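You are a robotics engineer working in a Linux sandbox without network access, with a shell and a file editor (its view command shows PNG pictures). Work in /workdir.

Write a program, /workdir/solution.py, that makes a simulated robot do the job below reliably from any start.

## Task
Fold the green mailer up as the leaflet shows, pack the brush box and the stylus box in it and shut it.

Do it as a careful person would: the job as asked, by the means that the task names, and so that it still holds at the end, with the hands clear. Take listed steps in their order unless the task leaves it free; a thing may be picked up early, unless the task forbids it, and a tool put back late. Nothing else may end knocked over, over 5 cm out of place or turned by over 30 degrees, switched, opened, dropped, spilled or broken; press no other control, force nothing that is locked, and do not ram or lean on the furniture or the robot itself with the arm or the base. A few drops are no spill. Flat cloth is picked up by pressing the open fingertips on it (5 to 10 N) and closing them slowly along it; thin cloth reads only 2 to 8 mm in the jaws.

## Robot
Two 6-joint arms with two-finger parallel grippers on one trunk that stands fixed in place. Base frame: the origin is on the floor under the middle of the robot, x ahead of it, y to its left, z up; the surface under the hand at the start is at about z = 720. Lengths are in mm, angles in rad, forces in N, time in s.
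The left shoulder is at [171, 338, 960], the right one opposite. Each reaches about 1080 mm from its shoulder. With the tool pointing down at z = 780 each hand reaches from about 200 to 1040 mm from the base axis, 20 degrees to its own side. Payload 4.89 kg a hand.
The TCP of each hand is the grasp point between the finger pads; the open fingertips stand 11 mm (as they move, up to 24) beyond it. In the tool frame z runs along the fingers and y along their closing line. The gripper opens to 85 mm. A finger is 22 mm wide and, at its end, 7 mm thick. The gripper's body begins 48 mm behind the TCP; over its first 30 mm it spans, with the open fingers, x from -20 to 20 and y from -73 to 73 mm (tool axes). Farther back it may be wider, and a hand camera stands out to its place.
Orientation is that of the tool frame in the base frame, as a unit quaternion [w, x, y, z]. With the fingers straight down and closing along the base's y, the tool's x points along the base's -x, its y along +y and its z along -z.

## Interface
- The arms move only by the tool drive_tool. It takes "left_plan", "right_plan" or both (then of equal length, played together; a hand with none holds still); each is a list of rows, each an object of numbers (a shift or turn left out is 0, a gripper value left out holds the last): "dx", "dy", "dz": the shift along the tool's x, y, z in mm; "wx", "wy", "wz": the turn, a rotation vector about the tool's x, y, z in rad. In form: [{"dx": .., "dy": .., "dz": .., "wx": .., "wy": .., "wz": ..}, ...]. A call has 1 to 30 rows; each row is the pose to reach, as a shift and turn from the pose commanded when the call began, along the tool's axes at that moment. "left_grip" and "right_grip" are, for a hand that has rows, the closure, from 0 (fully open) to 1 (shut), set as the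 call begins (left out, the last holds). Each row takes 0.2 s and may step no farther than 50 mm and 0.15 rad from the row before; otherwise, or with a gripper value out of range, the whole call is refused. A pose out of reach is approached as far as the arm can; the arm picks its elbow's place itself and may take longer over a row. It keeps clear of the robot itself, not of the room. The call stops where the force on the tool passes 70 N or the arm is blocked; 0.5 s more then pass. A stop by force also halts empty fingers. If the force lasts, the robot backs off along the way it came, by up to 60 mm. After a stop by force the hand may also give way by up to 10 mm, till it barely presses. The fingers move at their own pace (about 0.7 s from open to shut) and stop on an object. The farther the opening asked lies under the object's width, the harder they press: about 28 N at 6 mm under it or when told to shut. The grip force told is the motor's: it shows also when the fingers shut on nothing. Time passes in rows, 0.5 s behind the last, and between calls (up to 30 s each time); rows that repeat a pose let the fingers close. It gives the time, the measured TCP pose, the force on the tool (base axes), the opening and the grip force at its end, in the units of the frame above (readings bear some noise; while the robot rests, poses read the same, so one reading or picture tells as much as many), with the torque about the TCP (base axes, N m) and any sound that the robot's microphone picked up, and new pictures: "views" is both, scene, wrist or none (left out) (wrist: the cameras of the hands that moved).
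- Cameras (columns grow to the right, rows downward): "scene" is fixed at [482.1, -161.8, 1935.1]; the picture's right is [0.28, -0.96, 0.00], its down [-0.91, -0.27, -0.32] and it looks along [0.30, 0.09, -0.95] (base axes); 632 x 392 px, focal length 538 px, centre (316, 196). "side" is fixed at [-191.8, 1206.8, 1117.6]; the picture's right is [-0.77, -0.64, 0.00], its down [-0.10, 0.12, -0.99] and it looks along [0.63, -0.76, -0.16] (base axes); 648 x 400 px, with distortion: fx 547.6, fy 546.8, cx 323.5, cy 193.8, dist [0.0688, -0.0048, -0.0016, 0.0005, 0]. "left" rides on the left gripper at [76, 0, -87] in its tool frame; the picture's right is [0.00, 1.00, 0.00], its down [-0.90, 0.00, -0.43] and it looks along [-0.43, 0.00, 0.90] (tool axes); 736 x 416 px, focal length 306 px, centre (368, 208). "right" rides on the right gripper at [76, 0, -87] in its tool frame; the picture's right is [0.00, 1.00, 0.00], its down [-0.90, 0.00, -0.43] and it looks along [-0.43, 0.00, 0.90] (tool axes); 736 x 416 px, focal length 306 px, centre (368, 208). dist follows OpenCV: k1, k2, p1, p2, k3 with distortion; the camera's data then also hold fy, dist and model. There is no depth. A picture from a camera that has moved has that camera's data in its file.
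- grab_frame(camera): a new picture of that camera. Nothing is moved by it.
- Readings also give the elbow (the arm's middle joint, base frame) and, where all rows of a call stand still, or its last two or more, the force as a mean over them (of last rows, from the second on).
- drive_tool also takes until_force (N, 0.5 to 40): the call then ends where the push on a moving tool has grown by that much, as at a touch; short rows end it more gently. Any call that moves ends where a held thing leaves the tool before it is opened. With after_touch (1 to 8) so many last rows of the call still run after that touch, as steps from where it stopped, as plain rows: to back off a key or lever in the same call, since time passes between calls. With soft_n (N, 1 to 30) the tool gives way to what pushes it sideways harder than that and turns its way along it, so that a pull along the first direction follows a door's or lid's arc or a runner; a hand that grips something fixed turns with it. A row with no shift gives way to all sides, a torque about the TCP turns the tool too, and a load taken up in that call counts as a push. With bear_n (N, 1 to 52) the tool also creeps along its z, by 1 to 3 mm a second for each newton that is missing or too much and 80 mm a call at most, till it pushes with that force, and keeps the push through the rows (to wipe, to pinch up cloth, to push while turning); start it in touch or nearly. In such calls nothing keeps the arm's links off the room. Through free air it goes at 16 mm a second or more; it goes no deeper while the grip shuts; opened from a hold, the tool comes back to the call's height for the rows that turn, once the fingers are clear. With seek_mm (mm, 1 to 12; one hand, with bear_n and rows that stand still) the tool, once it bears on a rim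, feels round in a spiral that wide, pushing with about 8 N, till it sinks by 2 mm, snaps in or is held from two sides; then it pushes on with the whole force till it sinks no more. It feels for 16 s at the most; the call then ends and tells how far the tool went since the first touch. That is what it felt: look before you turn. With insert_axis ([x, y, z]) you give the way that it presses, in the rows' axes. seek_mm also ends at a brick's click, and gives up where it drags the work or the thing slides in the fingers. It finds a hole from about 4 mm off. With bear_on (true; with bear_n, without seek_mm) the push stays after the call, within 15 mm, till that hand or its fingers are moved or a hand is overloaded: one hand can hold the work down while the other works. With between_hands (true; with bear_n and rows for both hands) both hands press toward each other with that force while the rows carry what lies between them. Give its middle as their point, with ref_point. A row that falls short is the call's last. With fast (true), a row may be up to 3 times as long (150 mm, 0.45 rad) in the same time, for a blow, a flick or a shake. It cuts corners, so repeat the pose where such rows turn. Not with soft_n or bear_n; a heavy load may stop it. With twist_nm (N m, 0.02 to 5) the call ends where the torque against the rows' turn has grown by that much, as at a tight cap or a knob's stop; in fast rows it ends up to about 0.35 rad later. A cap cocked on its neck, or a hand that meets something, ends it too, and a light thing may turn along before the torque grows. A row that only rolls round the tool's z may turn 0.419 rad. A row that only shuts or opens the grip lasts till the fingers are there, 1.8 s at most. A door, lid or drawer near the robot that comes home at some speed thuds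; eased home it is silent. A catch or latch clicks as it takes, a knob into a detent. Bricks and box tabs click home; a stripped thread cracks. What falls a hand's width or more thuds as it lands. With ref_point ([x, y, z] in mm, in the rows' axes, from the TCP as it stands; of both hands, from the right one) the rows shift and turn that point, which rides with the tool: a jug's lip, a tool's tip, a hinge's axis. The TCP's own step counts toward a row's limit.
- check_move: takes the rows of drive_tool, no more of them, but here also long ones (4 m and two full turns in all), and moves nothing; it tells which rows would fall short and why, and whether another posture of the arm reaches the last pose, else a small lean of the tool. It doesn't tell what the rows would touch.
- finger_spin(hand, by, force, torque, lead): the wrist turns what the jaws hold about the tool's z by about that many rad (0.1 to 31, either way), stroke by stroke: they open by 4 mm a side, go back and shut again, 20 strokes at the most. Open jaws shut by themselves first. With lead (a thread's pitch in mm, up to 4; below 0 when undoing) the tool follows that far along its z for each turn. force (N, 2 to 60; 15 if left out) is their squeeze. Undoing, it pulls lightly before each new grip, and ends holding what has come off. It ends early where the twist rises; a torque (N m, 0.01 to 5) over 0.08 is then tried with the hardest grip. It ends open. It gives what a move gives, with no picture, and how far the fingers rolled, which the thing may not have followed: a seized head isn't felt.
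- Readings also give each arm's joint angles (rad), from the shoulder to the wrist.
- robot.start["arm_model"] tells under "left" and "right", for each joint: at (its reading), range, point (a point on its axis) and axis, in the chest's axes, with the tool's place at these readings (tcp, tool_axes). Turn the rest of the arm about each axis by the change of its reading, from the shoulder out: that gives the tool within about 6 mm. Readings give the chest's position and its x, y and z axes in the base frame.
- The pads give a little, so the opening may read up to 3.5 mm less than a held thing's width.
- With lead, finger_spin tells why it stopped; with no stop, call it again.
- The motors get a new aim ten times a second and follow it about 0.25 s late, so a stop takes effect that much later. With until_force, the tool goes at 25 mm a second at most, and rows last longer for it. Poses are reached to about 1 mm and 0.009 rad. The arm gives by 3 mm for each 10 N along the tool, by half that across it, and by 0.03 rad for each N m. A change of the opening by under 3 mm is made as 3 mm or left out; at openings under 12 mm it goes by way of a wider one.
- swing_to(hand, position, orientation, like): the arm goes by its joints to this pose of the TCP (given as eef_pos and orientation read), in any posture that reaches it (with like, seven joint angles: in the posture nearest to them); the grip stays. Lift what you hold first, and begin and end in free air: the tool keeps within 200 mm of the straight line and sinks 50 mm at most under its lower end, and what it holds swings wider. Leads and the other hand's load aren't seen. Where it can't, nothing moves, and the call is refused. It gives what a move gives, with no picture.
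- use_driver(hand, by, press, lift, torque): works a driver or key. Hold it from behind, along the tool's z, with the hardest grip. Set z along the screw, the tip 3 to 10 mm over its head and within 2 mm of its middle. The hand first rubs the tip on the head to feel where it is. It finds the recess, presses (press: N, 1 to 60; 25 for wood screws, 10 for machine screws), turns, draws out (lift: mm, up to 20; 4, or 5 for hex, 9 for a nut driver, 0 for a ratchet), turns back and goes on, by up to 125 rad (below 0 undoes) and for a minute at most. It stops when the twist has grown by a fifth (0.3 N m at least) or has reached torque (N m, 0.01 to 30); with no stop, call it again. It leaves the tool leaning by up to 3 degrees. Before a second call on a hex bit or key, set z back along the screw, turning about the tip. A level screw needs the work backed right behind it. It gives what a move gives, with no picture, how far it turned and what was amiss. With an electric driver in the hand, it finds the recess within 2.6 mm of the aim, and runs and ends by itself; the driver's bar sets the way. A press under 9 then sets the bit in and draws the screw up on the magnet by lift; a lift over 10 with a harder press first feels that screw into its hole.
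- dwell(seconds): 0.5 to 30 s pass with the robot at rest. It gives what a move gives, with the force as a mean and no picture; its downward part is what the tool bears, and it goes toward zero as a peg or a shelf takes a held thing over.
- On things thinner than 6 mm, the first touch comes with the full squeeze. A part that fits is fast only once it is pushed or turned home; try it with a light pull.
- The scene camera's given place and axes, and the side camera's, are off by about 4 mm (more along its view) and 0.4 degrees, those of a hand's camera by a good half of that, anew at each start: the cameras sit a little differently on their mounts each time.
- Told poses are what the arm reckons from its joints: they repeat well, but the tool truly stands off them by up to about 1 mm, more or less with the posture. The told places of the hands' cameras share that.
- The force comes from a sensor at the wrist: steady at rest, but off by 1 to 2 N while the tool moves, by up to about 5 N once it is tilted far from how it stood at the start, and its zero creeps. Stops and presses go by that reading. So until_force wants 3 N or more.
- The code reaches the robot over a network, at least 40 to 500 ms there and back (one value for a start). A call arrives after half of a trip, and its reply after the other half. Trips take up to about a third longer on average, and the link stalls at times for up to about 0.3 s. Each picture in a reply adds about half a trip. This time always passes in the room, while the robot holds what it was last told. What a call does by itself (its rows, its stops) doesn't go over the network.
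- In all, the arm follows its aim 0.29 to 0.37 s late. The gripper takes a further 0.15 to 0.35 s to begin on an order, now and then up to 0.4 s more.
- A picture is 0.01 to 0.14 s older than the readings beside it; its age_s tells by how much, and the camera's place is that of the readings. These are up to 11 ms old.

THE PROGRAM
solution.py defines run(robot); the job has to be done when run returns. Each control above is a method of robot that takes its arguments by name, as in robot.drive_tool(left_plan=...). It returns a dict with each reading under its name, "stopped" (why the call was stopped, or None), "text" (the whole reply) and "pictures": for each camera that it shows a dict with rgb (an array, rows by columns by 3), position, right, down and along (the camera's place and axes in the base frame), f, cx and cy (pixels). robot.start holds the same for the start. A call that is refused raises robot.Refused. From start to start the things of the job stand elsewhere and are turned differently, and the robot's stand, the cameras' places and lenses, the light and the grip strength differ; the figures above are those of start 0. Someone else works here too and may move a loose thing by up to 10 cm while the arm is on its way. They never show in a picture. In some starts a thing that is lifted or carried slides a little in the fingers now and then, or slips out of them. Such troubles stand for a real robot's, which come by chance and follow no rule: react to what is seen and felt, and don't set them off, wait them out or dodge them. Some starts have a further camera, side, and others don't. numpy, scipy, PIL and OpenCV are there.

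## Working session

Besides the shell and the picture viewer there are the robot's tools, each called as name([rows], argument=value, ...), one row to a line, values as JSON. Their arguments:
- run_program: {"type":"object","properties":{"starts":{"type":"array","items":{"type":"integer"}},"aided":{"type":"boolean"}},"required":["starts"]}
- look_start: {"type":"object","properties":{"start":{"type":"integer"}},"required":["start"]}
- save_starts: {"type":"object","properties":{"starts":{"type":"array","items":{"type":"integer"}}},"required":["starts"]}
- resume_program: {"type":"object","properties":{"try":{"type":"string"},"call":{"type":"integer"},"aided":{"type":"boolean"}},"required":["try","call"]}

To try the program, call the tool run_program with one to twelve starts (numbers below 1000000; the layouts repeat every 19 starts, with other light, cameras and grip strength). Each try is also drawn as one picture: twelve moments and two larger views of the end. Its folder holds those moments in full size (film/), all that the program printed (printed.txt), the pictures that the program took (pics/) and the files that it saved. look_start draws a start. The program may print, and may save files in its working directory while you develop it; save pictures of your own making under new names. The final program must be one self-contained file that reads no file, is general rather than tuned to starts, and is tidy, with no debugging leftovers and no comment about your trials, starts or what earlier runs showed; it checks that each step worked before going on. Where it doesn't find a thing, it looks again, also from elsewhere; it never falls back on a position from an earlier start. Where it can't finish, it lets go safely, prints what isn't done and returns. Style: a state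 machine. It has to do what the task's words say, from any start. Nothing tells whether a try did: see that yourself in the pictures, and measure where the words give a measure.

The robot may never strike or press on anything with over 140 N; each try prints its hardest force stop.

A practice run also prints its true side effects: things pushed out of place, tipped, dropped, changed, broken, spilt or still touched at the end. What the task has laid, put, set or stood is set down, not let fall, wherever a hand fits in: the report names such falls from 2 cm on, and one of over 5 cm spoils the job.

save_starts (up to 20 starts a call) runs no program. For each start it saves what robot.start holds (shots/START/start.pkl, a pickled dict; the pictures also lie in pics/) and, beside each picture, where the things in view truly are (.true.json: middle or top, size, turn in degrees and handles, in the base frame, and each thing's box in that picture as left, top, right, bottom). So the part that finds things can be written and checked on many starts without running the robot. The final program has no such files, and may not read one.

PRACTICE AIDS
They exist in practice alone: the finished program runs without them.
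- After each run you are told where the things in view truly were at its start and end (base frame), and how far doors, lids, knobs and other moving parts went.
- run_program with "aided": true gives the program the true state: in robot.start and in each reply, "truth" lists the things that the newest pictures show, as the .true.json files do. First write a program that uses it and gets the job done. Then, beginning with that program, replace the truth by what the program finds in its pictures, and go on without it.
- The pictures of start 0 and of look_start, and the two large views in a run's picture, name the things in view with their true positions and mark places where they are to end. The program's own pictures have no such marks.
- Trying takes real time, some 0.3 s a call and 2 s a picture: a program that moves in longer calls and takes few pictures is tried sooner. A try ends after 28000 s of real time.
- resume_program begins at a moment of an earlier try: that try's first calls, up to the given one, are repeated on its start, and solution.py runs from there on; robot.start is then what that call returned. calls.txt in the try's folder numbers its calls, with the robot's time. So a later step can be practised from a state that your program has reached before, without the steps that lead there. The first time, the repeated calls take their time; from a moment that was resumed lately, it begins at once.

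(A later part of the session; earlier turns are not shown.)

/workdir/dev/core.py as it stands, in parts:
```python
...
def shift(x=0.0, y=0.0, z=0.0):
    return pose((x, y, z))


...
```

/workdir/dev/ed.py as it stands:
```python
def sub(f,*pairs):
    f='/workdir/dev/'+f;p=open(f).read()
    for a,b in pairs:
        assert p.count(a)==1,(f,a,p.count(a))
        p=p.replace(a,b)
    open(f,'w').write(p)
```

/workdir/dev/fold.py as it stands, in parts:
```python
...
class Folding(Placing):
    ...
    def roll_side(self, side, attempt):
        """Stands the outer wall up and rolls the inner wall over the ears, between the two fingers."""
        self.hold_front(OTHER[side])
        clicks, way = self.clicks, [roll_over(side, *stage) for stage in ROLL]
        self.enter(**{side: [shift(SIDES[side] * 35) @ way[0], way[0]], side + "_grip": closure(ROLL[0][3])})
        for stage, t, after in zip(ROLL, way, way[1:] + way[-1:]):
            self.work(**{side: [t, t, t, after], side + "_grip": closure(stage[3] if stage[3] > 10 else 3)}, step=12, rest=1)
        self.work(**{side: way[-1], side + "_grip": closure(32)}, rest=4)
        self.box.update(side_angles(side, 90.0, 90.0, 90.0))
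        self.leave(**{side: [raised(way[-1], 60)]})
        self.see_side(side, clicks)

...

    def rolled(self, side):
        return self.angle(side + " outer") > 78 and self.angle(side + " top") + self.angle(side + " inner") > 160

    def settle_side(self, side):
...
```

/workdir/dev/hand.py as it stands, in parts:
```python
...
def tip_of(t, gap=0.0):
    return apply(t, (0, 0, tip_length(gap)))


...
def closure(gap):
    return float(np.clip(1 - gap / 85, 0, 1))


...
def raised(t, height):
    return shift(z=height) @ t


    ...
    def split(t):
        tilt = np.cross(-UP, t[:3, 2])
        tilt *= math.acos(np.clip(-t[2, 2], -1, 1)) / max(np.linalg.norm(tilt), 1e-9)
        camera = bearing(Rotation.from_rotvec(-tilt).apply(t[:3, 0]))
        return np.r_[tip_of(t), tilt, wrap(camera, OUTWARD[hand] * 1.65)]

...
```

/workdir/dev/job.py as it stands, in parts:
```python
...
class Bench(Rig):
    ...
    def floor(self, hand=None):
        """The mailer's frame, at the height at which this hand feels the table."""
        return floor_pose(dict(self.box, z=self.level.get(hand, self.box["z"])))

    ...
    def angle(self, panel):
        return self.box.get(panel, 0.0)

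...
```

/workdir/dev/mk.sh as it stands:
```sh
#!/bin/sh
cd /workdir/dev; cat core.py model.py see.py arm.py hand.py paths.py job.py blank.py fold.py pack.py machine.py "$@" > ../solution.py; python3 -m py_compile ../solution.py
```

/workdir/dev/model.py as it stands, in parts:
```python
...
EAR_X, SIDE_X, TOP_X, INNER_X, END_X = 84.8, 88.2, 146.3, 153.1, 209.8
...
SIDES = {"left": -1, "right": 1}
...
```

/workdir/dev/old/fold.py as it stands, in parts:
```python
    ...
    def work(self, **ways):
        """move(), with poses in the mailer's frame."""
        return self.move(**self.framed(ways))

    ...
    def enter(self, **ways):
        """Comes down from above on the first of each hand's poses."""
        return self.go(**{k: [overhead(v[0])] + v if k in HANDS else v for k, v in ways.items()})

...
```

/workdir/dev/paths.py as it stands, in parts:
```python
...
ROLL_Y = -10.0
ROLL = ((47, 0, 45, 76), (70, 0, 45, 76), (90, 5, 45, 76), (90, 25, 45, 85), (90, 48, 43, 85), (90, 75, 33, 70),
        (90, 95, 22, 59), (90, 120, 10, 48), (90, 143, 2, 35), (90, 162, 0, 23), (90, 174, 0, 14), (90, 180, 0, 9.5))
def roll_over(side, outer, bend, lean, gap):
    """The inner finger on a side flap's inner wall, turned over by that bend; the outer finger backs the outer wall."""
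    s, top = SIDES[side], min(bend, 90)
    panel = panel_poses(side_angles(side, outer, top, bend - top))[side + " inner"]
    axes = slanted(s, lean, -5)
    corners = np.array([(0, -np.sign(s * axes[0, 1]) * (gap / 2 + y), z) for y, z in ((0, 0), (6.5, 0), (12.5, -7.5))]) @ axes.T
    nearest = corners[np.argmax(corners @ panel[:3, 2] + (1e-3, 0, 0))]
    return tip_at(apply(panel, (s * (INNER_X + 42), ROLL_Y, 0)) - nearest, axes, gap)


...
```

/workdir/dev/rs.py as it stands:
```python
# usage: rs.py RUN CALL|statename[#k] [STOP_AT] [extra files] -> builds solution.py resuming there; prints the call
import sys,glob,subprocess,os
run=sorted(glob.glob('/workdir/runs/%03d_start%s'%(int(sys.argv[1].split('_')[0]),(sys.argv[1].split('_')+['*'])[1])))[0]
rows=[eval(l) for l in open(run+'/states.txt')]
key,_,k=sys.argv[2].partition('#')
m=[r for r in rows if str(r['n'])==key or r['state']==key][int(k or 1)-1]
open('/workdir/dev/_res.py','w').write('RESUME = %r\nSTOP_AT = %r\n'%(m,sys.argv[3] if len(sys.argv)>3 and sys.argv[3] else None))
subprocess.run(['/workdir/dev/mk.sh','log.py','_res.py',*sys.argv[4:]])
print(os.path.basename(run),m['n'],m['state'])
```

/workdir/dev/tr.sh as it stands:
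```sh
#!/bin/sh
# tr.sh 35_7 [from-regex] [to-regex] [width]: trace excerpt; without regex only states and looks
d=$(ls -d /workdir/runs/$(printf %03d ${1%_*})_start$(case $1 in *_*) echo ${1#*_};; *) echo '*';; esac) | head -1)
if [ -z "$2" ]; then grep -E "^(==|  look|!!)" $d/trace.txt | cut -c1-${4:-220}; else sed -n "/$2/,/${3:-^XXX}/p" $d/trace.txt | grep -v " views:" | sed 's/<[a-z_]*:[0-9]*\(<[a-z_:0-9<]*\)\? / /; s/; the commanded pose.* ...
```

View /workdir/runs/047_start37/film.png

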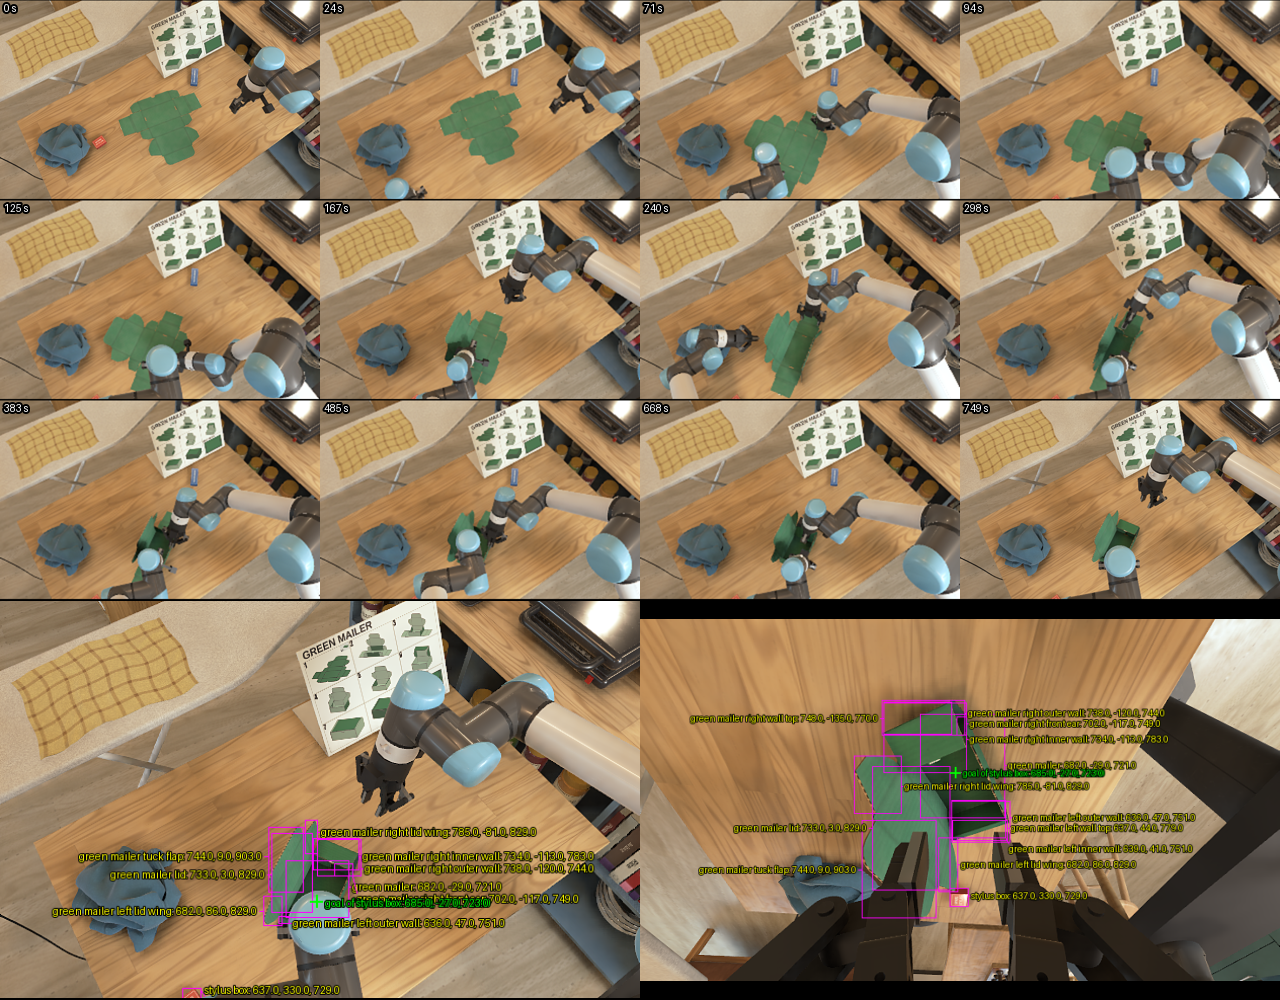

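```bash
cd /workdir/dev; python3 - <<'E'
exec(open('ed.py').read())
sub('paths.py',
('''    """The inner finger on a side flap's inner wall, turned over by that bend; the outer finger backs the outer wall."""
    s, top = SIDES[side], min(bend, 90)
''','''    """The inner finger on a side flap's inner wall, turned over by that bend; the outer finger backs the outer wall.

    At the end the fingers rise with the inner wall, whose tab has to ride up over the floor."""
    s, top, reach = SIDES[side], min(bend, 90), np.interp(bend, (120, 162, 180), (42, 48, 44))
'''),
('''(s * (INNER_X + 42), ROLL_Y, 0)) - nearest, axes, gap)
''','''(s * (INNER_X + reach), ROLL_Y, 0)) - nearest, axes, gap)


def roll_way(side, bent):
    """The poses that lead to a side flap, and the poses and openings that roll it. A bent flap is stood up by the outer finger."""
    s, stages = SIDES[side], ROLL[4:] if bent else ROLL
    way, gaps = [roll_over(side, *stage) for stage in stages], [stage[3] for stage in stages]
    if not bent:
        return [shift(35 * s) @ way[0], way[0]], way, gaps
    slack = [s * tip_of(t, gap)[0] + gap / 2 * abs(t[0, 1]) - SIDE_X - 2 for t, gap in zip(way, gaps)]
    way = [shift(-s * max(0.0, x)) @ t for t, x in zip(way, slack)]
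    beside = shift(40 * s, 0, -9) @ way[0]
    return [beside @ shift(z=-60), beside], way, gaps
'''))
sub('fold.py',
('''        clicks, way = self.clicks, [roll_over(side, *stage) for stage in ROLL]
        self.enter(**{side: [shift(SIDES[side] * 35) @ way[0], way[0]], side + "_grip": closure(ROLL[0][3])})
        for stage, t, after in zip(ROLL, way, way[1:] + way[-1:]):
            self.work(**{side: [t, t, t, after], side + "_grip": closure(stage[3] if stage[3] > 10 else 3)}, step=12, rest=1)
''','''        clicks, (lead, way, gaps) = self.clicks, roll_way(side, self.bend_of(side) > 45)
        self.enter(**{side: lead, side + "_grip": closure(gaps[0])})
        for gap, t, after in zip(gaps, way, way[1:] + way[-1:]):
            self.work(**{side: [t, t, t, after], side + "_grip": closure(gap if gap > 10 else 3)}, step=12, rest=1)
        for height in (0.0, 2.5, 5.0, 0.0, 5.0):
            if 11.5 < self.gap(side) < 25:
                self.work(**{side: raised(way[-1], height), side + "_grip": 1}, rest=5)
'''),
('''    def rolled(self, side):
        return self.angle(side + " outer") > 78 and self.angle(side + " top") + self.angle(side + " inner") > 160
''','''    def bend_of(self, side):
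        return self.angle(side + " top") + self.angle(side + " inner")

    def rolled(self, side):
        return self.angle(side + " outer") > 78 and self.bend_of(side) > 160
'''))
E
python3 rs.py 47_37 "roll the right side#2" "lean the lid back"; for s in 30 31 34 35 36 40; do echo "#### $s"; ./tr.sh 47_$s "== lift the front wall #1" "== fold the front" 250 | grep -E "lift_edge|look|dwell" | sed 's/lift_edge:[0-9]*//; s/L[0-9]* p\[[^]]*\]//; s/g0.0//g; s/lid=.*x=/x=/' | cut -c1-130 | tail -n +5 | head -22; done
```

```text
047_start37 204 roll the right side
#### 30
44 t145.3   f[-4.1  2.  35.5]  R11 p[ 50.9 -90.8  50.7] f[  2.8 -12.1  12.5] 
45 t149.2   f[-4.8  2.1 35.7]  R0 p[ 50.9 -90.6  50.8] f[  2.7 -11.3  12.3] 
46 t150.6   f[-6.9 -5.3 37.5]  R2 p[ 49.8 -94.3  58.7] f[ 0.3 -0.1 -0.2] 
  look(0.1s) 47: F=32(+0) B=59(+1) x=677(-0.3) y=-21(-0.2) yaw=-58(-0.0) tuck=?(-0)
#### 31
42 t131.5   f[-3.4  3.4 37.4]  R11 p[ 49.4 -88.5  46.5] f[ 0.5 -0.5 -0.2] 
43 t135.1   f[-2.9  3.6 37.1] 
44 t136.3   f[-2.9 -0.4 37.3]  R2 p[ 50.5 -94.3  59.4] f[ 0.  -0.1 -0.5] 
  look(0.1s) 45: F=5(-3) B=59(-0) x=683(-0.6) y=-22(+0.7) yaw=-56(-0.0) tuck=?(0)
48 t148.1   f[-2.  -0.1 37.1]  R2 p[  50.2 -128.8   -0.1] f[-0.5 -2.2  4.7] 
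49 t150.2   f[-0.2  4.7 36. ]  R7 p[  50.3 -119.9    0. ] f[  1.  -15.9   8.2] 
50 t152.8   f[-0.5  4.4 36. ]  R9 p[  50.7 -118.3   10. ] f[  0.7 -12.2   0.2] 
51 t155.9   f[-0.3  4.8 36.2]  R12 p[ 50.2 -84.3  48.4] f[-0.5 -4.1  1.4] 
52 t159.5   f[-0.1  4.4 36.1] 
53 t160.7   f[-2.9 -0.4 37. ]  R2 p[ 49.9 -88.8  61.6] f[-0.8  0.1  0.2] 
  look(0.1s) 54: F=37(+0) B=59(-0) x=684(-0.1) y=-22(+0.7) yaw=-56(-0.1) tuck=?(0)
#### 34
50 t156.7   f[-3.9  3.2 34.2]  R11 p[ 49.8 -88.5  46.6] f[ 0.6 -0.7 -0.1] 
51 t160.3   f[-3.6  3.5 34.5] 
52 t161.4   f[-4.1 -1.1 34.6]  R2 p[ 50.3 -94.6  58.7] f[ 0.5 -0.7 -0.2] 
  look(0.1s) 53: F=3(-3) B=59(+1) x=681(+0.2) y=-23(+1.2) yaw=-60(+0.1) tuck=?(-0)
56 t173.1   f[-2.9 -0.8 34.7]  R2 p[  50.1 -128.6   -0.2] f[-0.3 -2.8  5. ] 
57 t175.3   f[-2.3  5.2 33.3]  R7 p[  50.7 -120.9   -0. ] f[  2.1 -17.2   5.8] 
58 t177.8   f[-2.3  6.2 33.3]  R9 p[  50.8 -118.5   10.4] f[  1.1 -13.5  -0.4] 
59 t181.0   f[-2.6  6.6 32.9]  R12 p[ 49.9 -83.9  47.7] f[ 0.9 -3.2 -0.5] 
60 t184.6   f[-2.3  6.  33.1] 
61 t185.7   f[-3.7  1.1 33.8]  R2 p[ 50.3 -88.1  61.6] f[ 0.6  0.  -0.6] 
  look(0.1s) 62: F=37(+0) B=59(+0) x=682(+0.4) y=-22(+1.3) yaw=-60(+0.2) tuck=?(-0)
#### 35
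51 t174.5   f[-1.9  2.8 34.9]  R11 p[ 50.5 -88.9  46.9] f[ 0.3 -0.5  0.2] 
52 t178.3   f[-1.9  2.8 35.2] 
53 t179.6   f[-1.9 -1.5 35.5]  R2 p[ 49.9 -94.9  58.8] f[ 0.6 -0.2 -0.8] 
  look(0.1s) 54: F=0(-2) B=59(-0) x=682(-0.0) y=-22(+0.2) yaw=-60(-0.3) tuck=?(0)
57 t192.3   f[-1.5 -1.4 35.6]  R2 p[  50.3 -128.6    0.2] f[0.7 0.8 3. ] 
58 t194.6   f[-2.3  6.3 34. ]  R7 p[  50.6 -120.     0.4] f[  0.8 -17.1   6.8] 
59 t197.4   f[-2.3  5.8 34.3]  R9 p[  50.5 -118.9   10.7] f[  1.6 -13.5  -0.5] 
60 t200.7   f[-2.4  5.  34.6]  R12 p[ 50.4 -83.5  48.9] f[ 0.4 -0.1  0.4] 
61 t204.7   f[-1.9  4.8 34.5] 
62 t206.1   f[-1.8 -1.5 35.1]  R2 p[ 50.3 -88.4  62.3] f[ 0.7  0.4 -0.1] 
  look(0.2s) 63: F=3(-3) B=59(-0) x=682(-0.0) y=-22(+0.4) yaw=-60(+0.0) tuck=?(0)
66 t218.9   f[-1.3 -1.4 35.5]  R2 p[  50.7 -128.9    0.2] f[-0.7 -1.1  2. ] 
67 t221.2   f[ 0.5  4.4 33.8]  R7 p[  50.  -120.4    0.1] f[ -0.7 -12.8   6.4] 
68 t224.0   f[-0.   4.3 34.3]  R9 p[  50.1 -118.5   12.1] f[-0.5 -9.9 -0.6] 
69 t227.6   f[-0.2  4.  34.5]  R13 p[ 49.9 -79.8  52.1] f[ 0.4 -4.4  0.6] 
70 t231.4   f[ 0.   4.  34.6]  R0 p[ 49.9 -79.6  52.1] f[ 0.9 -3.9  0.7] 
71 t232.8   f[-0.2  0.5 35.4]  R2 p[ 50.5 -82.3  64.5] f[ 0.4 -0.3  0.3] 
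  look(0.1s) 72: F=40(+0) B=59(-0) x=683(+0.3) y=-22(+0.4) yaw=-59(-0.2) tuck=?(0)
#### 36
43 t155.5   f[-3.6  2.5 32.3]  R11 p[ 50.1 -88.2  47.1] f[-0.2 -0.6 -0.5] 
44 t159.5   f[-3.7  2.2 32.5] 
45 t161.0   f[-3.8 -1.  32.5]  R2 p[ 50.  -94.1  58.7] f[ 0.2  0.2 -1.1] 
  look(0.1s) 46: F=0(-2) B=59(+1) x=679(+0.6) y=-25(+1.0) yaw=-59(-0.0) tuck=?(-0)
49 t174.7   f[-3.2 -1.  32.6]  R2 p[  49.9 -128.7    0.2] f[0.7 0.4 1.7] 
50 t177.3   f[-2.1  4.9 31.4]  R7 p[  50.  -120.8    0.2] f[  1.9 -18.5   6.3] 
51 t180.3   f[-2.2  5.8 31.7]  R9 p[  50.9 -118.9   10.6] f[  1.9 -16.   -1.1] 
52 t183.9   f[-2.6  5.8 32.1]  R12 p[ 50.1 -83.1  49. ] f[-0.7 -0.2 -1. ] 
53 t187.9   f[-2.3  5.5 31.8] 
54 t189.4   f[-3.7 -1.3 32.2]  R2 p[ 50.2 -88.   62.8] f[ 0.  -0.1 -1.1] 
  look(0.1s) 55: F=0(-3) B=59(+1) x=680(+0.1) y=-24(+0.8) yaw=-58(-0.1) tuck=?(-0)
58 t203.1   f[-3.2 -1.  32.6]  R2 p[  49.9 -128.7    0.2] f[0.5 1.1 2. ] 
59 t205.6   f[-1.9  5.1 31.3]  R7 p[  49.5 -120.8    0.2] f[  0.7 -13.7   4.4] 
60 t208.6   f[-2.   5.  31.6]  R9 p[  49.7 -119.5   12. ] f[  1.6 -13.1  -1.4] 
61 t212.4   f[-2.1  5.1 31.9]  R13 p[ 49.4 -79.3  52.5] f[ 1.  -3.9  0. ] 
62 t216.4   f[-1.9  4.8 31.9] 
63 t218.0   f[-3.3 -1.3 32.3]  R2 p[ 49.7 -81.   64.8] f[ 0.1 -0.2 -0.8] 
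  look(0.1s) 64: F=41(+0) B=59(+0) x=681(-0.1) y=-24(+0.7) yaw=-58(+0.0) tuck=?(-0)
#### 40
60 t179.1   f[-4.2  1.7 33.3]  R9 p[  49.7 -118.6   10.3] f[  1.8 -10.   -1.3] 
61 t182.1   f[-3.4  2.8 32.8]  R11 p[ 50.1 -92.   50.2] f[  2.6 -11.6  12.1] 
62 t185.6   f[-3.5  3.  32.8]  R0 p[ 50.1 -91.7  50.3] f[  2.9 -11.1  11.6] 
63 t186.8   f[-3.4 -2.  34. ]  R2 p[ 49.3 -95.1  59.4] f[-0.1 -0.  -0.5] 
  look(0.1s) 64: F=31(-1) B=59(+1) x=678(-0.3) y=-24(+0.3) yaw=-59(-0.2) tuck=?(0)
```

resume_program(try="047_start37", call=204, aided=true)

```text
start 37: the program ran to its end; ended at 689 s after 18 calls; force stops 0; side effects: post box front is still touched; picture: runs/051_start37/film.png
truly, at the start (base frame, mm): green mailer middle [835.0, -142.0, 721.0], turned 79.0 degrees; brush box middle [913.0, -414.0, 729.0], turned -40.0 degrees; green mailer inside top [831.0, -141.0, 723.0], turned 79.0 degrees; stylus box middle [867.0, 187.0, 729.0], turned -86.0 degrees; green mailer left lid wing middle [659.0, -207.0, 721.0], turned to 0.0 degrees (shut 90.0, open 0.0); green mailer left back ear middle [736.0, -232.0, 721.0], turned to 0.0 degrees (shut 90.0, open 0.0); green mailer tuck flap middle [605.0, -96.0, 721.0], turned to -0.0 degrees (shut 90.0, open 0.0); green mailer left inner wall middle [799.0, -320.0, 721.0], turned to -0.0 degrees (shut 90.0, open 0.0); green mailer lid middle [678.0, -111.0, 721.0], turned to -0.0 degrees (shut 90.0, open 0.0); green mailer left wall top middle [805.0, -289.0, 721.0], turned to -0.0 degrees (shut 90.0, open 0.0); green mailer left outer wall middle [812.0, -257.0, 721.0], turned to -0.0 degrees (shut 90.0, open 0.0); green mailer back wall middle [756.0, -126.0, 721.0], turned to -0.0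 degrees (shut 90.0, open 0.0)
truly, at the end (base frame, mm): green mailer middle [678.0, -23.0, 722.0], turned -58.0 degrees; brush box middle [913.0, -414.0, 729.0], turned -40.0 degrees; green mailer inside top [681.0, -21.0, 723.0], turned -58.0 degrees; stylus box middle [637.0, 330.0, 729.0], turned -85.0 degrees; green mailer front wall middle [635.0, -50.0, 750.0], turned to 90.1 degrees (shut 90.0, open 0.0); green mailer left front ear middle [608.0, 34.0, 749.0], turned to 89.4 degrees (shut 90.0, open 0.0); green mailer left wall top middle [633.0, 49.0, 779.0], turned to 94.0 degrees (shut 90.0, open 0.0); green mailer left inner wall middle [635.0, 46.0, 751.0], turned to 85.3 degrees (shut 90.0, open 0.0); green mailer left outer wall middle [631.0, 52.0, 751.0], turned to 89.5 degrees (shut 90.0, open 0.0); green mailer left back ear middle [658.0, 65.0, 749.0], turned to 89.4 degrees (shut 90.0, open 0.0); green mailer back wall middle [722.0, 5.0, 751.0], turned to 89.4 degrees (shut 90.0, open 0.0); green mailer right front ear middle [699.0, -110.0, 749.0], turned to 89.4 degrees (shut 90.0, open 0.0); green mailer lid middle [730.0, 10.0, 829.0], turned to -10.0 degrees (shut 90.0, open 0.0); green mailer right inner wall middle [721.0, -92.0, 751.0], turned to 84.4 degrees (shut 90.0, open 0.0); green mailer left lid wing middle [678.0, 93.0, 829.0], turned to 0.1 degrees (shut 90.0, open 0.0); green mailer right wall top middle [723.0, -95.0, 779.0], turned to 94.9 degrees (shut 90.0, open 0.0)
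truly, parts that move: green mailer left lid wing turns from 90 (shut) to 0 (open) degrees: 0 at the start, -0.9 to 2.9 on the way, 0.1 at the end; green mailer left back ear turns from 90 (shut) to 0 (open) degrees: 0 at the start, -22.3 to 152.7 on the way, 89.4 at the end; green mailer tuck flap turns from 90 (shut) to 0 (open) degrees: -0 at the start, -0 to -0 on the way, -0 at the end; green mailer left inner wall turns from 90 (shut) to 0 (open) degrees: -0 at the start, -0 to 108.1 on the way, 85.3 at the end; green mailer lid turns from 90 (shut) to 0 (open) degrees: -0 at the start, -27.3 to 34 on the way, -10 at the end; green mailer left wall top turns from 90 (shut) to 0 (open) degrees: -0 at the start, -0 to 94 on the way, 94 at the end; green mailer left outer wall turns from 90 (shut) to 0 (open) degrees: -0 at the start, -0 to 90.5 on the way, 89.5 at the end; green mailer back wall turns from 90 (shut) to 0 (open) degrees: -0 at the start, -0 to 145.9 on the way, 89.4 at the end
t688 fmax29 repeats: {'place the blank': 2, 'roll the right side': 2, 'seat the right side': 2}
```

```bash
cd /workdir; cat > tmp/front.py <<'E'
import re,sys,glob
for d in sorted(sum((glob.glob('runs/%s_start*'%r) for r in sys.argv[1:]),[])):
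    L=open(d+'/trace.txt').read().split('\n')
    for i,l in enumerate(L):
        if not l.startswith('== lift the front wall'):continue
        j=next((k for k in range(i,len(L)) if L[k].startswith('  look') and any('lift_edge' in x for x in L[i:k])),None)
        if j is None:continue
        out=[]
        for x in L[i:j]:
            m=re.search(r'R(\d+) p\[([^\]]*)\] f\[([^\]]*)\]',x)
            if m and re.search('lift_edge|bear_on',x.split()[2].split('<')[0]) and m[1]!='0':
                p=list(map(float,m[2].split()));f=list(map(float,m[3].split()));out.append('y%.1f z%.1f f%.0f,%.0f'%(p[1],p[2],f[1],f[2]))
        print(d[5:8]+d[14:].rjust(3),l.split()[5],re.search(r'F=\S+|$',L[j])[0].ljust(9),' | '.join(out[:-1]))
E
python3 tmp/front.py 041 044 047
```

```text
041  0 #1 F=0(-0)   y-127.9 z0.8 f1,7 | y-127.9 z0.8 f1,3 | y-118.6 z0.8 f-23,10 | y-118.1 z0.8 f-18,0 | y-86.0 z43.7 f0,-0
041  0 #2 F=6(-3)   y-127.8 z0.7 f-2,6 | y-127.8 z0.7 f1,4 | y-119.8 z0.8 f-26,12 | y-119.5 z0.9 f-22,2 | y-81.0 z45.1 f0,0
041  0 #3 F=40(+1)  y-128.4 z0.7 f-4,8 | y-127.9 z0.7 f-0,2 | y-118.0 z0.7 f-23,7 | y-117.4 z2.4 f-19,2 | y-77.7 z47.3 f-4,0
041 10 #1 F=1(-2)   y-128.7 z0.4 f-3,7 | y-128.5 z0.4 f-2,3 | y-119.1 z0.6 f-22,10 | y-118.5 z0.6 f-17,0 | y-86.5 z43.4 f0,-0
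041 10 #2 F=0(-2)   y-128.4 z0.5 f-3,7 | y-128.6 z0.5 f1,1 | y-117.9 z0.5 f-21,6 | y-117.8 z0.5 f-25,6 | y-117.3 z0.7 f-22,-0 | y-81.3 z43.9 f0,-0
041 10 #3 F=5(-3)   y-129.2 z0.4 f-3,7 | y-129.2 z0.4 f-2,5 | y-119.2 z0.7 f-25,9 | y-118.5 z0.8 f-21,-0 | y-77.2 z46.8 f0,-0
041 10 #4 F=43(+0)  y-128.5 z0.3 f-1,6 | y-128.5 z0.3 f1,3 | y-118.0 z0.6 f-25,9 | y-117.7 z1.3 f-20,1 | y-72.4 z47.5 f-3,0
041  2 #1 F=3(-1)   y-128.9 z0.3 f-3,7 | y-128.8 z0.3 f-2,4 | y-118.4 z0.4 f-23,9 | y-118.1 z0.5 f-18,-1 | y-86.3 z43.5 f0,0
041  2 #2 F=37(+0)  y-128.3 z0.1 f-4,7 | y-128.3 z0.1 f-0,4 | y-119.3 z0.2 f-27,11 | y-118.9 z0.2 f-22,1 | y-82.6 z44.9 f-4,2
041  3 #1 F=0(-1)   y-128.3 z0.3 f-1,6 | y-128.3 z0.3 f-0,4 | y-118.6 z0.3 f-23,9 | y-118.1 z0.4 f-18,-0 | y-86.4 z42.7 f-0,-0
041  3 #2 F=36(+0)  y-128.8 z0.2 f-4,8 | y-128.3 z0.1 f-1,2 | y-118.9 z0.5 f-24,8 | y-118.5 z0.5 f-20,-0 | y-82.6 z44.8 f-4,2
044 20 #1 F=32(-0)  y-129.2 z-0.1 f-1,4 | y-129.2 z-0.1 f-1,4 | y-121.3 z0.2 f-18,7 | y-120.9 z0.9 f-12,-1 | y-91.3 z50.9 f-10,12
044 23 #1 F=32(-0)  y-128.5 z-0.1 f-1,6 | y-128.4 z-0.1 f-2,4 | y-120.7 z-0.2 f-17,8 | y-120.6 z0.6 f-14,-0 | y-90.3 z50.7 f-12,13
044 24 #1 F=0(-2)   y-128.8 z-0.1 f-2,7 | y-128.7 z-0.1 f-2,4 | y-120.2 z0.0 f-15,5 | y-119.9 z1.6 f-12,-1 | y-88.0 z46.5 f-1,-0
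044 24 #2 F=37(+1)  y-128.0 z-0.1 f-2,6 | y-127.9 z-0.1 f0,4 | y-121.0 z0.0 f-21,9 | y-120.8 z0.4 f-16,-0 | y-84.4 z53.9 f-11,15
044 25 #1 F=32(-1)  y-128.0 z0.4 f-3,8 | y-127.9 z0.5 f-2,4 | y-121.0 z0.6 f-18,8 | y-120.5 z2.3 f-14,-1 | y-90.3 z51.7 f-11,12
044 27 #1 F=0(-2)   y-129.1 z0.1 f-2,6 | y-128.8 z0.1 f-2,5 | y-121.1 z0.2 f-15,8 | y-120.8 z1.9 f-12,-1 | y-88.7 z46.4 f-0,-0
044 27 #2 F=36(+1)  y-128.7 z-0.1 f-2,7 | y-128.7 z-0.1 f-1,4 | y-120.7 z0.0 f-17,6 | y-120.3 z1.5 f-15,-1 | y-85.3 z53.7 f-10,14
044 28 #1 F=31(-0)  y-129.2 z0.1 f-2,7 | y-128.8 z0.1 f-1,2 | y-120.1 z0.1 f-13,4 | y-120.1 z2.2 f-12,-1 | y-91.1 z50.8 f-11,11
047 30 #1 F=32(+0)  y-128.5 z-0.2 f-1,6 | y-128.5 z-0.2 f-0,4 | y-120.1 z0.0 f-14,8 | y-118.7 z9.9 f-13,-2 | y-90.8 z50.7 f-12,12
047 31 #1 F=5(-3)   y-128.8 z-0.2 f0,6 | y-128.8 z-0.2 f1,4 | y-120.4 z-0.1 f-12,7 | y-119.2 z8.9 f-12,-2 | y-88.5 z46.5 f-0,-0
047 31 #2 F=37(+0)  y-128.8 z-0.2 f-2,6 | y-128.8 z-0.1 f-2,5 | y-119.9 z0.0 f-16,8 | y-118.3 z10.0 f-12,0 | y-84.3 z48.4 f-4,1
047 32 #1 F=32(-0)  y-129.1 z-0.2 f-0,4 | y-129.0 z-0.3 f-1,4 | y-120.5 z0.0 f-13,7 | y-119.2 z9.8 f-11,-2 | y-90.5 z50.9 f-11,12
047 33 #1 F=32(-0)  y-128.7 z0.3 f-0,5 | y-128.6 z0.3 f-2,4 | y-120.5 z0.4 f-14,8 | y-119.0 z9.7 f-12,-0 | y-90.4 z51.3 f-12,14
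047 34 #1 F=3(-3)   y-128.6 z-0.3 f-3,7 | y-128.6 z-0.2 f-1,4 | y-120.6 z-0.0 f-16,6 | y-118.9 z10.0 f-13,-1 | y-88.5 z46.6 f-1,-0
047 34 #2 F=37(+0)  y-128.9 z-0.3 f-4,7 | y-128.6 z-0.2 f-3,5 | y-120.9 z-0.0 f-17,6 | y-118.5 z10.4 f-14,-0 | y-83.9 z47.7 f-3,-0
047 35 #1 F=0(-2)   y-128.9 z0.1 f-1,8 | y-128.9 z0.1 f0,4 | y-120.3 z0.2 f-13,8 | y-119.0 z9.9 f-12,-1 | y-88.9 z46.9 f-0,0
047 35 #2 F=3(-3)   y-128.3 z0.2 f-1,9 | y-128.6 z0.2 f1,3 | y-120.0 z0.4 f-17,7 | y-118.9 z10.7 f-14,-0 | y-83.5 z48.9 f-0,0
047 35 #3 F=40(+0)  y-129.2 z0.2 f-4,9 | y-128.9 z0.2 f-1,2 | y-120.4 z0.1 f-13,6 | y-118.5 z12.1 f-10,-1 | y-79.8 z52.1 f-4,1
047 36 #1 F=0(-2)   y-128.7 z0.2 f-2,6 | y-128.8 z0.2 f-1,4 | y-120.4 z0.2 f-15,6 | y-119.1 z10.1 f-13,-2 | y-88.2 z47.1 f-1,-0
047 36 #2 F=0(-3)   y-128.6 z0.2 f-4,7 | y-128.7 z0.2 f0,2 | y-120.8 z0.2 f-18,6 | y-118.9 z10.6 f-16,-1 | y-83.1 z49.0 f-0,-1
047 36 #3 F=41(+0)  y-128.5 z0.2 f-1,7 | y-128.7 z0.2 f1,2 | y-120.8 z0.2 f-14,4 | y-119.5 z12.0 f-13,-1 | y-79.3 z52.5 f-4,0
047 37 #1 F=32(+0)  y-129.5 z-0.1 f-2,5 | y-129.4 z-0.1 f-1,4 | y-120.5 z0.2 f-14,8 | y-119.1 z9.6 f-12,-1 | y-91.4 z50.4 f-12,12
047 39 #1 F=32(+0)  y-129.4 z0.3 f-1,5 | y-129.0 z0.3 f-1,2 | y-120.8 z0.0 f-14,8 | y-118.9 z9.8 f-12,-1 | y-90.9 z51.0 f-10,11
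047 40 #1 F=31(-1)  y-129.5 z-0.1 f-3,6 | y-129.5 z-0.1 f-2,4 | y-120.2 z-0.2 f-11,5 | y-120.2 z-0.1 f-12,6 | y-118.6 z10.3 f-10,-1 | y-92.0 z50.2 f-12,12
```

```bash
cd /workdir/dev && cat mk.sh && wc -l core.py model.py see.py arm.py hand.py paths.py job.py blank.py fold.py pack.py machine.py && cat fold.py
```

```text
#!/bin/sh
cd /workdir/dev; cat core.py model.py see.py arm.py hand.py paths.py job.py blank.py fold.py pack.py machine.py "$@" > ../solution.py; python3 -m py_compile ../solution.py
  133 core.py
   63 model.py
  308 see.py
   63 arm.py
   78 hand.py
  218 paths.py
  176 job.py
  128 blank.py
  283 fold.py
  179 pack.py
   80 machine.py
 1709 total


# ---------------------------------------------------------------- folding

WINGS = ("left wing", "right wing")


class Folding(Placing):
    """A crease keeps only a part of a fold, so each panel is bent far beyond its angle and held there for a while."""

    keep = 0.575

    def overbend(self, attempt):
        return min(90 / self.keep + 6 * attempt, 166.0)

    def bear_on_table(self, hand, t):
        """The height over a pose at which the fingers just bear on the table, and the force read in free air."""
        idle, height = self.force(hand), 0.0
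        for _ in range(3):
            height -= 2.8
            self.work(**{hand: raised(t, height)}, step=4, rest=3)
            borne = (self.force(hand) - idle)[2]
            if borne > 3:
                return height + SOFTNESS * (borne - 2.0), idle
        return -1.5, idle

    def lift_edge(self, hand, edge, first, last, seconds, newtons):
        """Butts the fingertips against a panel's cut edge and carries it up by friction, so that it stays raised."""
        first = first if first > 5 else 0.0
        beside = edge(first, -8)
        self.enter(**{hand: [raised(beside, 20), raised(beside, 5)], hand + "_grip": 1}, rest=3)
        height, idle = (-4.0, self.force(hand)) if first else self.bear_on_table(hand, beside)
        self.work(**{hand: raised(beside, height)}, rest=1)
        depth, holding = SOFTNESS * newtons, self.local(OTHER[hand])
        for _ in range(5):
            brace = shift(*(0.45 * depth * beside[:3, 0] * (1, 1, 0))) @ holding
            self.work(**{hand: raised(edge(first, depth), height), OTHER[hand]: brace}, step=4, rest=3)
            push = (self.force(hand) - idle) @ self.aim[hand][:3, 0]
            if push > 0.85 * newtons:
                break
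            depth += min(0.45 * (newtons - push), 3.0)
        else:
            raise Trouble("the edge of the card was not felt")
        way = [raised(edge(a, depth), height) for a in sweep(first, last, 5)[1:]]
        self.work(**{hand: way[:3]}, step=2)
        self.work(**{hand: way[3:] or way[-1]}, step=5, rest=1)
        self.dwell(seconds)
        self.work(**{hand: edge(last, -8), OTHER[hand]: holding}, step=10)
        self.leave(**{hand: []})

    def bend(self, hand, push, first, last, back_to, seconds=8.0):
        """Pushes a panel over, holds it so that its crease sets, and lets it come back gently."""
        self.work(**{hand: [push(a) for a in sweep(first, last, 12)]}, step=15, rest=1)
        self.dwell(seconds)
        self.work(**{hand: [push(a) for a in sweep(last, back_to, 15)[1:]]}, step=20)

    def lift_lid(self, attempt):
        self.hold("floor from the front")
        angle = 36 + 4 * attempt
        self.lift_edge("left", lid_edge, self.angle("lid"), angle, 5, 12)
        self.box.update(back=0.0, lid=0.4 * angle)
        self.look({"lid": (0, 40)})

    def lift_back(self, attempt):
        """Reaches under the raised lid and pushes it up by its root, which raises the back wall."""
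        self.hold("floor from the front")
        way = lid_scoop(self.angle("lid"))
        self.enter(left=way[:1], left_grip=1)
        self.work(left=way[1:], step=10)
        self.bend("left", lid_push, 62, 105, 50)
        self.box.update(back=105 * self.keep, lid=14.0, tuck=0.0)
        self.leave(left=[shift(-90, 60) @ lid_push(50)])
        self.look({"back": (0, 100), "lid": (0, 90)}, [dict(back=0.0)])

    def lift_front(self, attempt):
        self.hold("floor from the left")
        angle = min(62 + 6 * attempt, 80)
        self.lift_edge("right", front_edge, self.angle("front"), angle, 3, (13, 15, 11)[attempt % 3])
        self.box["front"] = 0.45 * angle
        self.look({"front": (0, 60)})

    def fold_wall(self, wall, angle, seconds=8.0):
        hand, first = ("left", 55) if wall == "back" else ("right", 21)
        self.enter(**{hand: [behind(wall)], hand + "_grip": 1})
        self.bend(hand, lambda a: wall_push(wall, a), first, angle, 70, seconds)
        self.leave(**{hand: [behind(wall)]})

    def fold_front(self, attempt):
        self.hold("floor from the left")
        self.fold_wall("front", self.overbend(attempt))
        self.box.update({"front": 90.0, "left front ear": -20.0, "right front ear": -20.0})
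        self.look({"front": (20, 110), "left front ear+right front ear": (-30, 0)})

    def fold_back(self, attempt):
        self.hold("right flap")
        self.fold_wall("back", self.overbend(attempt))
        self.box.update({"back": 88.0, "lid": 5.0, "left back ear": -6.0, "right back ear": -6.0})
        self.look({"back": (50, 110), "lid": (-20, 40)})

    def hold_front(self, hand):
        """Pinches the front wall, and by it slides the mailer back to where the other hand works best."""
        self.hold("front wall, " + hand)
        self.box["front"] = 90.0
        place = self.work_place if hand == "right" and "left" not in self.facts else WORK_PLACE
        off, turned = self.off_from(place)
        if off > 7 or turned > 3:
            t = self.local(hand)
            self.box.update(x=place[0], y=place[1], yaw=WORK_YAW)
            self.work(**{hand: t}, step=8, swing=0.04, rest=2)
            self.look()

    def fold_ear(self, side, wall, attempt):
        self.hold_front(OTHER[side])
        name = "%s %s ear" % (side, wall)
        first = min(self.angle(name), 60) - 17

        def push(angle):
            return ear_push(side, wall, self.box, angle)
        self.enter(**{side: [aside(side, push(first)), push(first)], side + "_grip": 1})
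        self.bend(side, push, first, self.overbend(attempt), 65)
        self.box[name] = 90.0
        self.leave(**{side: [aside(side, push(65))]})
        self.look({"back": (60, 100), name: (-20, 120)})

    def straighten_back(self, attempt):
        """Pushing the ears in leans the back wall out again, and then their tips stand too high for the side walls."""
        self.hold_front("right")
        self.fold_wall("back", 96 + 3 * attempt, 1 + 4 * attempt)
        self.box["back"] = 85.0
        self.look({"back": (60, 100)})

    def lift_side(self, side, attempt):
        self.hold_front(OTHER[side])
        self.lift_edge(side, side_edge(side), self.angle(side + " outer"), 86, 5 + 4 * attempt, 8.5)
        self.box.update(side_angles(side, 43.0, 0.0, 0.0))
        self.look({side + " outer": (0, 70)})

    def roll_side(self, side, attempt):
        """Stands the outer wall up and rolls the inner wall over the ears, between the two fingers."""
        self.hold_front(OTHER[side])
        clicks, (lead, way, gaps) = self.clicks, roll_way(side, self.bend_of(side) > 45)
        self.enter(**{side: lead, side + "_grip": closure(gaps[0])})
        for gap, t, after in zip(gaps, way, way[1:] + way[-1:]):
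            self.work(**{side: [t, t, t, after], side + "_grip": closure(gap if gap > 10 else 3)}, step=12, rest=1)
        for height in (0.0, 2.5, 5.0, 0.0, 5.0):
            if 11.5 < self.gap(side) < 25:
                self.work(**{side: raised(way[-1], height), side + "_grip": 1}, rest=5)
        self.work(**{side: way[-1], side + "_grip": closure(32)}, rest=4)
        self.box.update(side_angles(side, 90.0, 90.0, 90.0))
        self.leave(**{side: [raised(way[-1], 60)]})
        self.see_side(side, clicks)

    def see_side(self, side, clicks):
        if self.clicks > clicks:
            self.settle_side(side)
        self.look(rivals=[] if side in self.facts else [side_angles(side, *a) for a in ((45, 40, 40), (50, 15, 70))])

    def bend_of(self, side):
        return self.angle(side + " top") + self.angle(side + " inner")

    def rolled(self, side):
        return self.angle(side + " outer") > 78 and self.bend_of(side) > 160

    def settle_side(self, side):
        folds = {**side_angles(side, 90.0, 90.0, 90.0), side + " front ear": 90.0, side + " back ear": 90.0}
        if OTHER[side] in self.facts:
            folds.update(front=90.0, back=89.0)
        self.box.update(folds)
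        self.settled.update(folds)
        self.facts.add(side)

    def seat_side(self, side, attempt):
        """Presses on the wall's top till the tab clicks into the floor."""
        self.hold_front(OTHER[side])
        clicks, top = self.clicks, shift(SIDES[side] * (0, -2.5, 2.5, 0)[attempt % 4]) @ wall_top(side)
        self.enter(**{side: [raised(top, 20)], side + "_grip": 1})
        self.press(side, top, min(20 + 10 * attempt, 45))
        self.leave(**{side: [raised(top, 20)]})
        self.see_side(side, clicks)

    def lean_lid(self, degrees, attempt):
        """Bends the lid back by that much beyond the wall; till the sides stand, a back ear keeps the wall up meanwhile."""
        if "back" in self.settled:
            self.hold_front("left")
        else:
            self.hold("back ear")
        back, lid = self.angle("back"), self.angle("lid")
        last = degrees + 8 * attempt
        self.enter(right=[lid_prop(back, lid + 15) @ shift(z=-40), lid_prop(back, lid + 15)], right_grip=1)
        self.bend("right", lambda a: lid_prop(back, -a), -lid - 15, last, 0.6 * last - 25, 6)
        self.box["lid"] = 6 - 0.6 * last
        self.leave(right=[self.local("right") @ shift(z=-40)])
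        self.look({"lid": (-60, 20)})
        self.release()

    def lid_under(self, degrees):
        return self.angle("back") + self.angle("lid") < degrees

    def fold_wings(self, attempt):
        """Folds both wings in, and lowers the lid by them till the side walls keep them."""
        self.release()
        if attempt:
            self.settled -= set(WINGS)
            self.look({"lid": (-40, 95), **dict.fromkeys(WINGS, (0, 90))})
        back, lid = self.angle("back"), self.angle("lid")
        upright, lowered, eased = LID_UPRIGHT - back, 150 + 3 * attempt - back, 135 + 3 * attempt - back
        wings = {h: self.angle(h + " wing") for h in HANDS}

        def both(*stages, away=0.0, newtons=0.0):
            return {h: [pressed(wing_grip(h, back, a, wings[h] + share * (92 - wings[h])) @ shift(z=-away), newtons)
                        for a, share in stages] for h in HANDS}

        def grips(gap):
            return {h + "_grip": closure(gap) for h in HANDS}
        self.enter(**{h: both((lid, 0), away=45)[h] + both((lid, 0))[h] for h in HANDS}, **grips(38), rest=1)
        self.work(**both(*((a, 0) for a in sweep(lid, max(lid, upright)))), step=10)
        lid = max(lid, upright)
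        self.work(**both((lid, 0)), **grips(0), rest=6)
        if not all(0.6 < self.gap(h) < 7 for h in HANDS):
            raise Trouble("a wing is not between the fingers")
        self.work(**both(*((a, 0) for a in sweep(lid, upright, 4)), newtons=7), step=10, rest=1)
        self.work(**both(*((upright, s) for s in np.linspace(0, 1, 17)), newtons=7), rest=1)
        self.work(**both(*((a, 1) for a in sweep(upright, lowered, 4)), newtons=3), rest=1)
        self.dwell(8)
        self.work(**both(*((a, 1) for a in sweep(lowered, eased, 4))))
        ends = {h: wing_grip(h, back, eased, 87) for h in HANDS}
        self.work(**ends, rest=2)
        self.work(**ends, **grips(44), rest=5)
        self.box.update(dict.fromkeys(WINGS, 87.0), lid=eased - 8)
        self.leave(**{h: [t @ shift(z=-110)] for h, t in ends.items()})
        self.look({"lid": (0, 95), **dict.fromkeys(WINGS, (45, 90))})
        if self.wings_in():
            self.box.update(dict.fromkeys(WINGS, 87.0))
            self.settled.update(WINGS)

    def wings_in(self):
        return self.angle("lid") > 29 and all(self.angle(wing) > 72 for wing in WINGS)

    def fold_tuck(self, attempt):
        """Butts the tuck's end edge toward the lid's hinge and sweeps it round its crease."""
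        self.hold("back wall")
        back, lid, tuck = map(self.angle, ("back", "lid", "tuck"))
        self.enter(right=[raised(tuck_end(back, lid, tuck, -18), 20), tuck_end(back, lid, tuck, -12)], right_grip=1, rest=2)
        idle, depth = self.force("right"), 0.0
        for depth in (0.0, 2.5, 5.0, 7.5) if tuck < 15 else ():
            self.work(right=tuck_end(back, lid, tuck, depth), step=5, rest=2)
            if (self.force("right") - idle) @ self.aim["right"][:3, 0] > 10:
                break
        lids = lambda a: np.interp(a, (tuck, tuck + 25), (lid, 136 - back))
        self.work(right=[tuck_end(back, lids(a), a, np.interp(a, (0, 30, 80), (depth + 1, depth + 2, 1))) for a in sweep(tuck, 112, 6)], step=6, rest=1)
        self.dwell(5)
        self.work(right=[tuck_end(back, 136 - back, a) for a in sweep(112, 60, 12)] + [tuck_end(back, 136 - back, 60, -15)], step=10)
        self.box.update(lid=130 - back, tuck=66.0)
        self.leave(right=[raised(tuck_end(back, 136 - back, 60, -25), 50)])
        self.look({"lid": (0, 95), "tuck": (0, 120)})

    def shut_lid(self, attempt):
        """Leads the tuck in behind the front wall and presses the lid down level."""
        self.hold("back wall")
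        back, lid, tuck = map(self.angle, ("back", "lid", "tuck"))
        entered = 159 - back
        if lid < 72 or tuck < 88:
            way = [straddle(back, lid, a) for a in sweep(tuck - 15, 122)]
            self.enter(right=[raised(way[0], 15)], right_grip=closure(STRADDLE))
            self.work(right=way + [straddle(back, a, 122) for a in sweep(lid, entered, 4)], step=8)
            self.work(right=[lid_press(back, entered + 1, lean) for lean in sweep(40, -18)], step=8)
        else:
            entered = lid - 8
            self.enter(right=[lid_press(back, entered, back + entered - 180)], right_grip=closure(STRADDLE))
        way = [lid_press(back, a, back + a - 180) for a in sweep(entered + 2, 182.5 + attempt - back, 3)]
        self.work(right=way, step=4, until_force=20, rest=1)
        self.dwell(5)
        self.box.update(lid=180 - back, tuck=90.0)
        self.leave(right=[])
        self.release()
        self.go(left=rear_pose(), left_grip=0, rest=2, views="wrist")
        gape = lid_gape(corrected(self.views("left")[0], self.box), floor_pose(self.box))
        self.leave(left=[])
        self.box.update(lid=180 - back - gape, tuck=90 + gape)
        if gape < 3:
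            self.facts.add("shut")
        elif gape > 20:
            self.look({"lid": (0, 75), "tuck": (0, 120)}, [dict(lid=55.0, tuck=70.0)])
```

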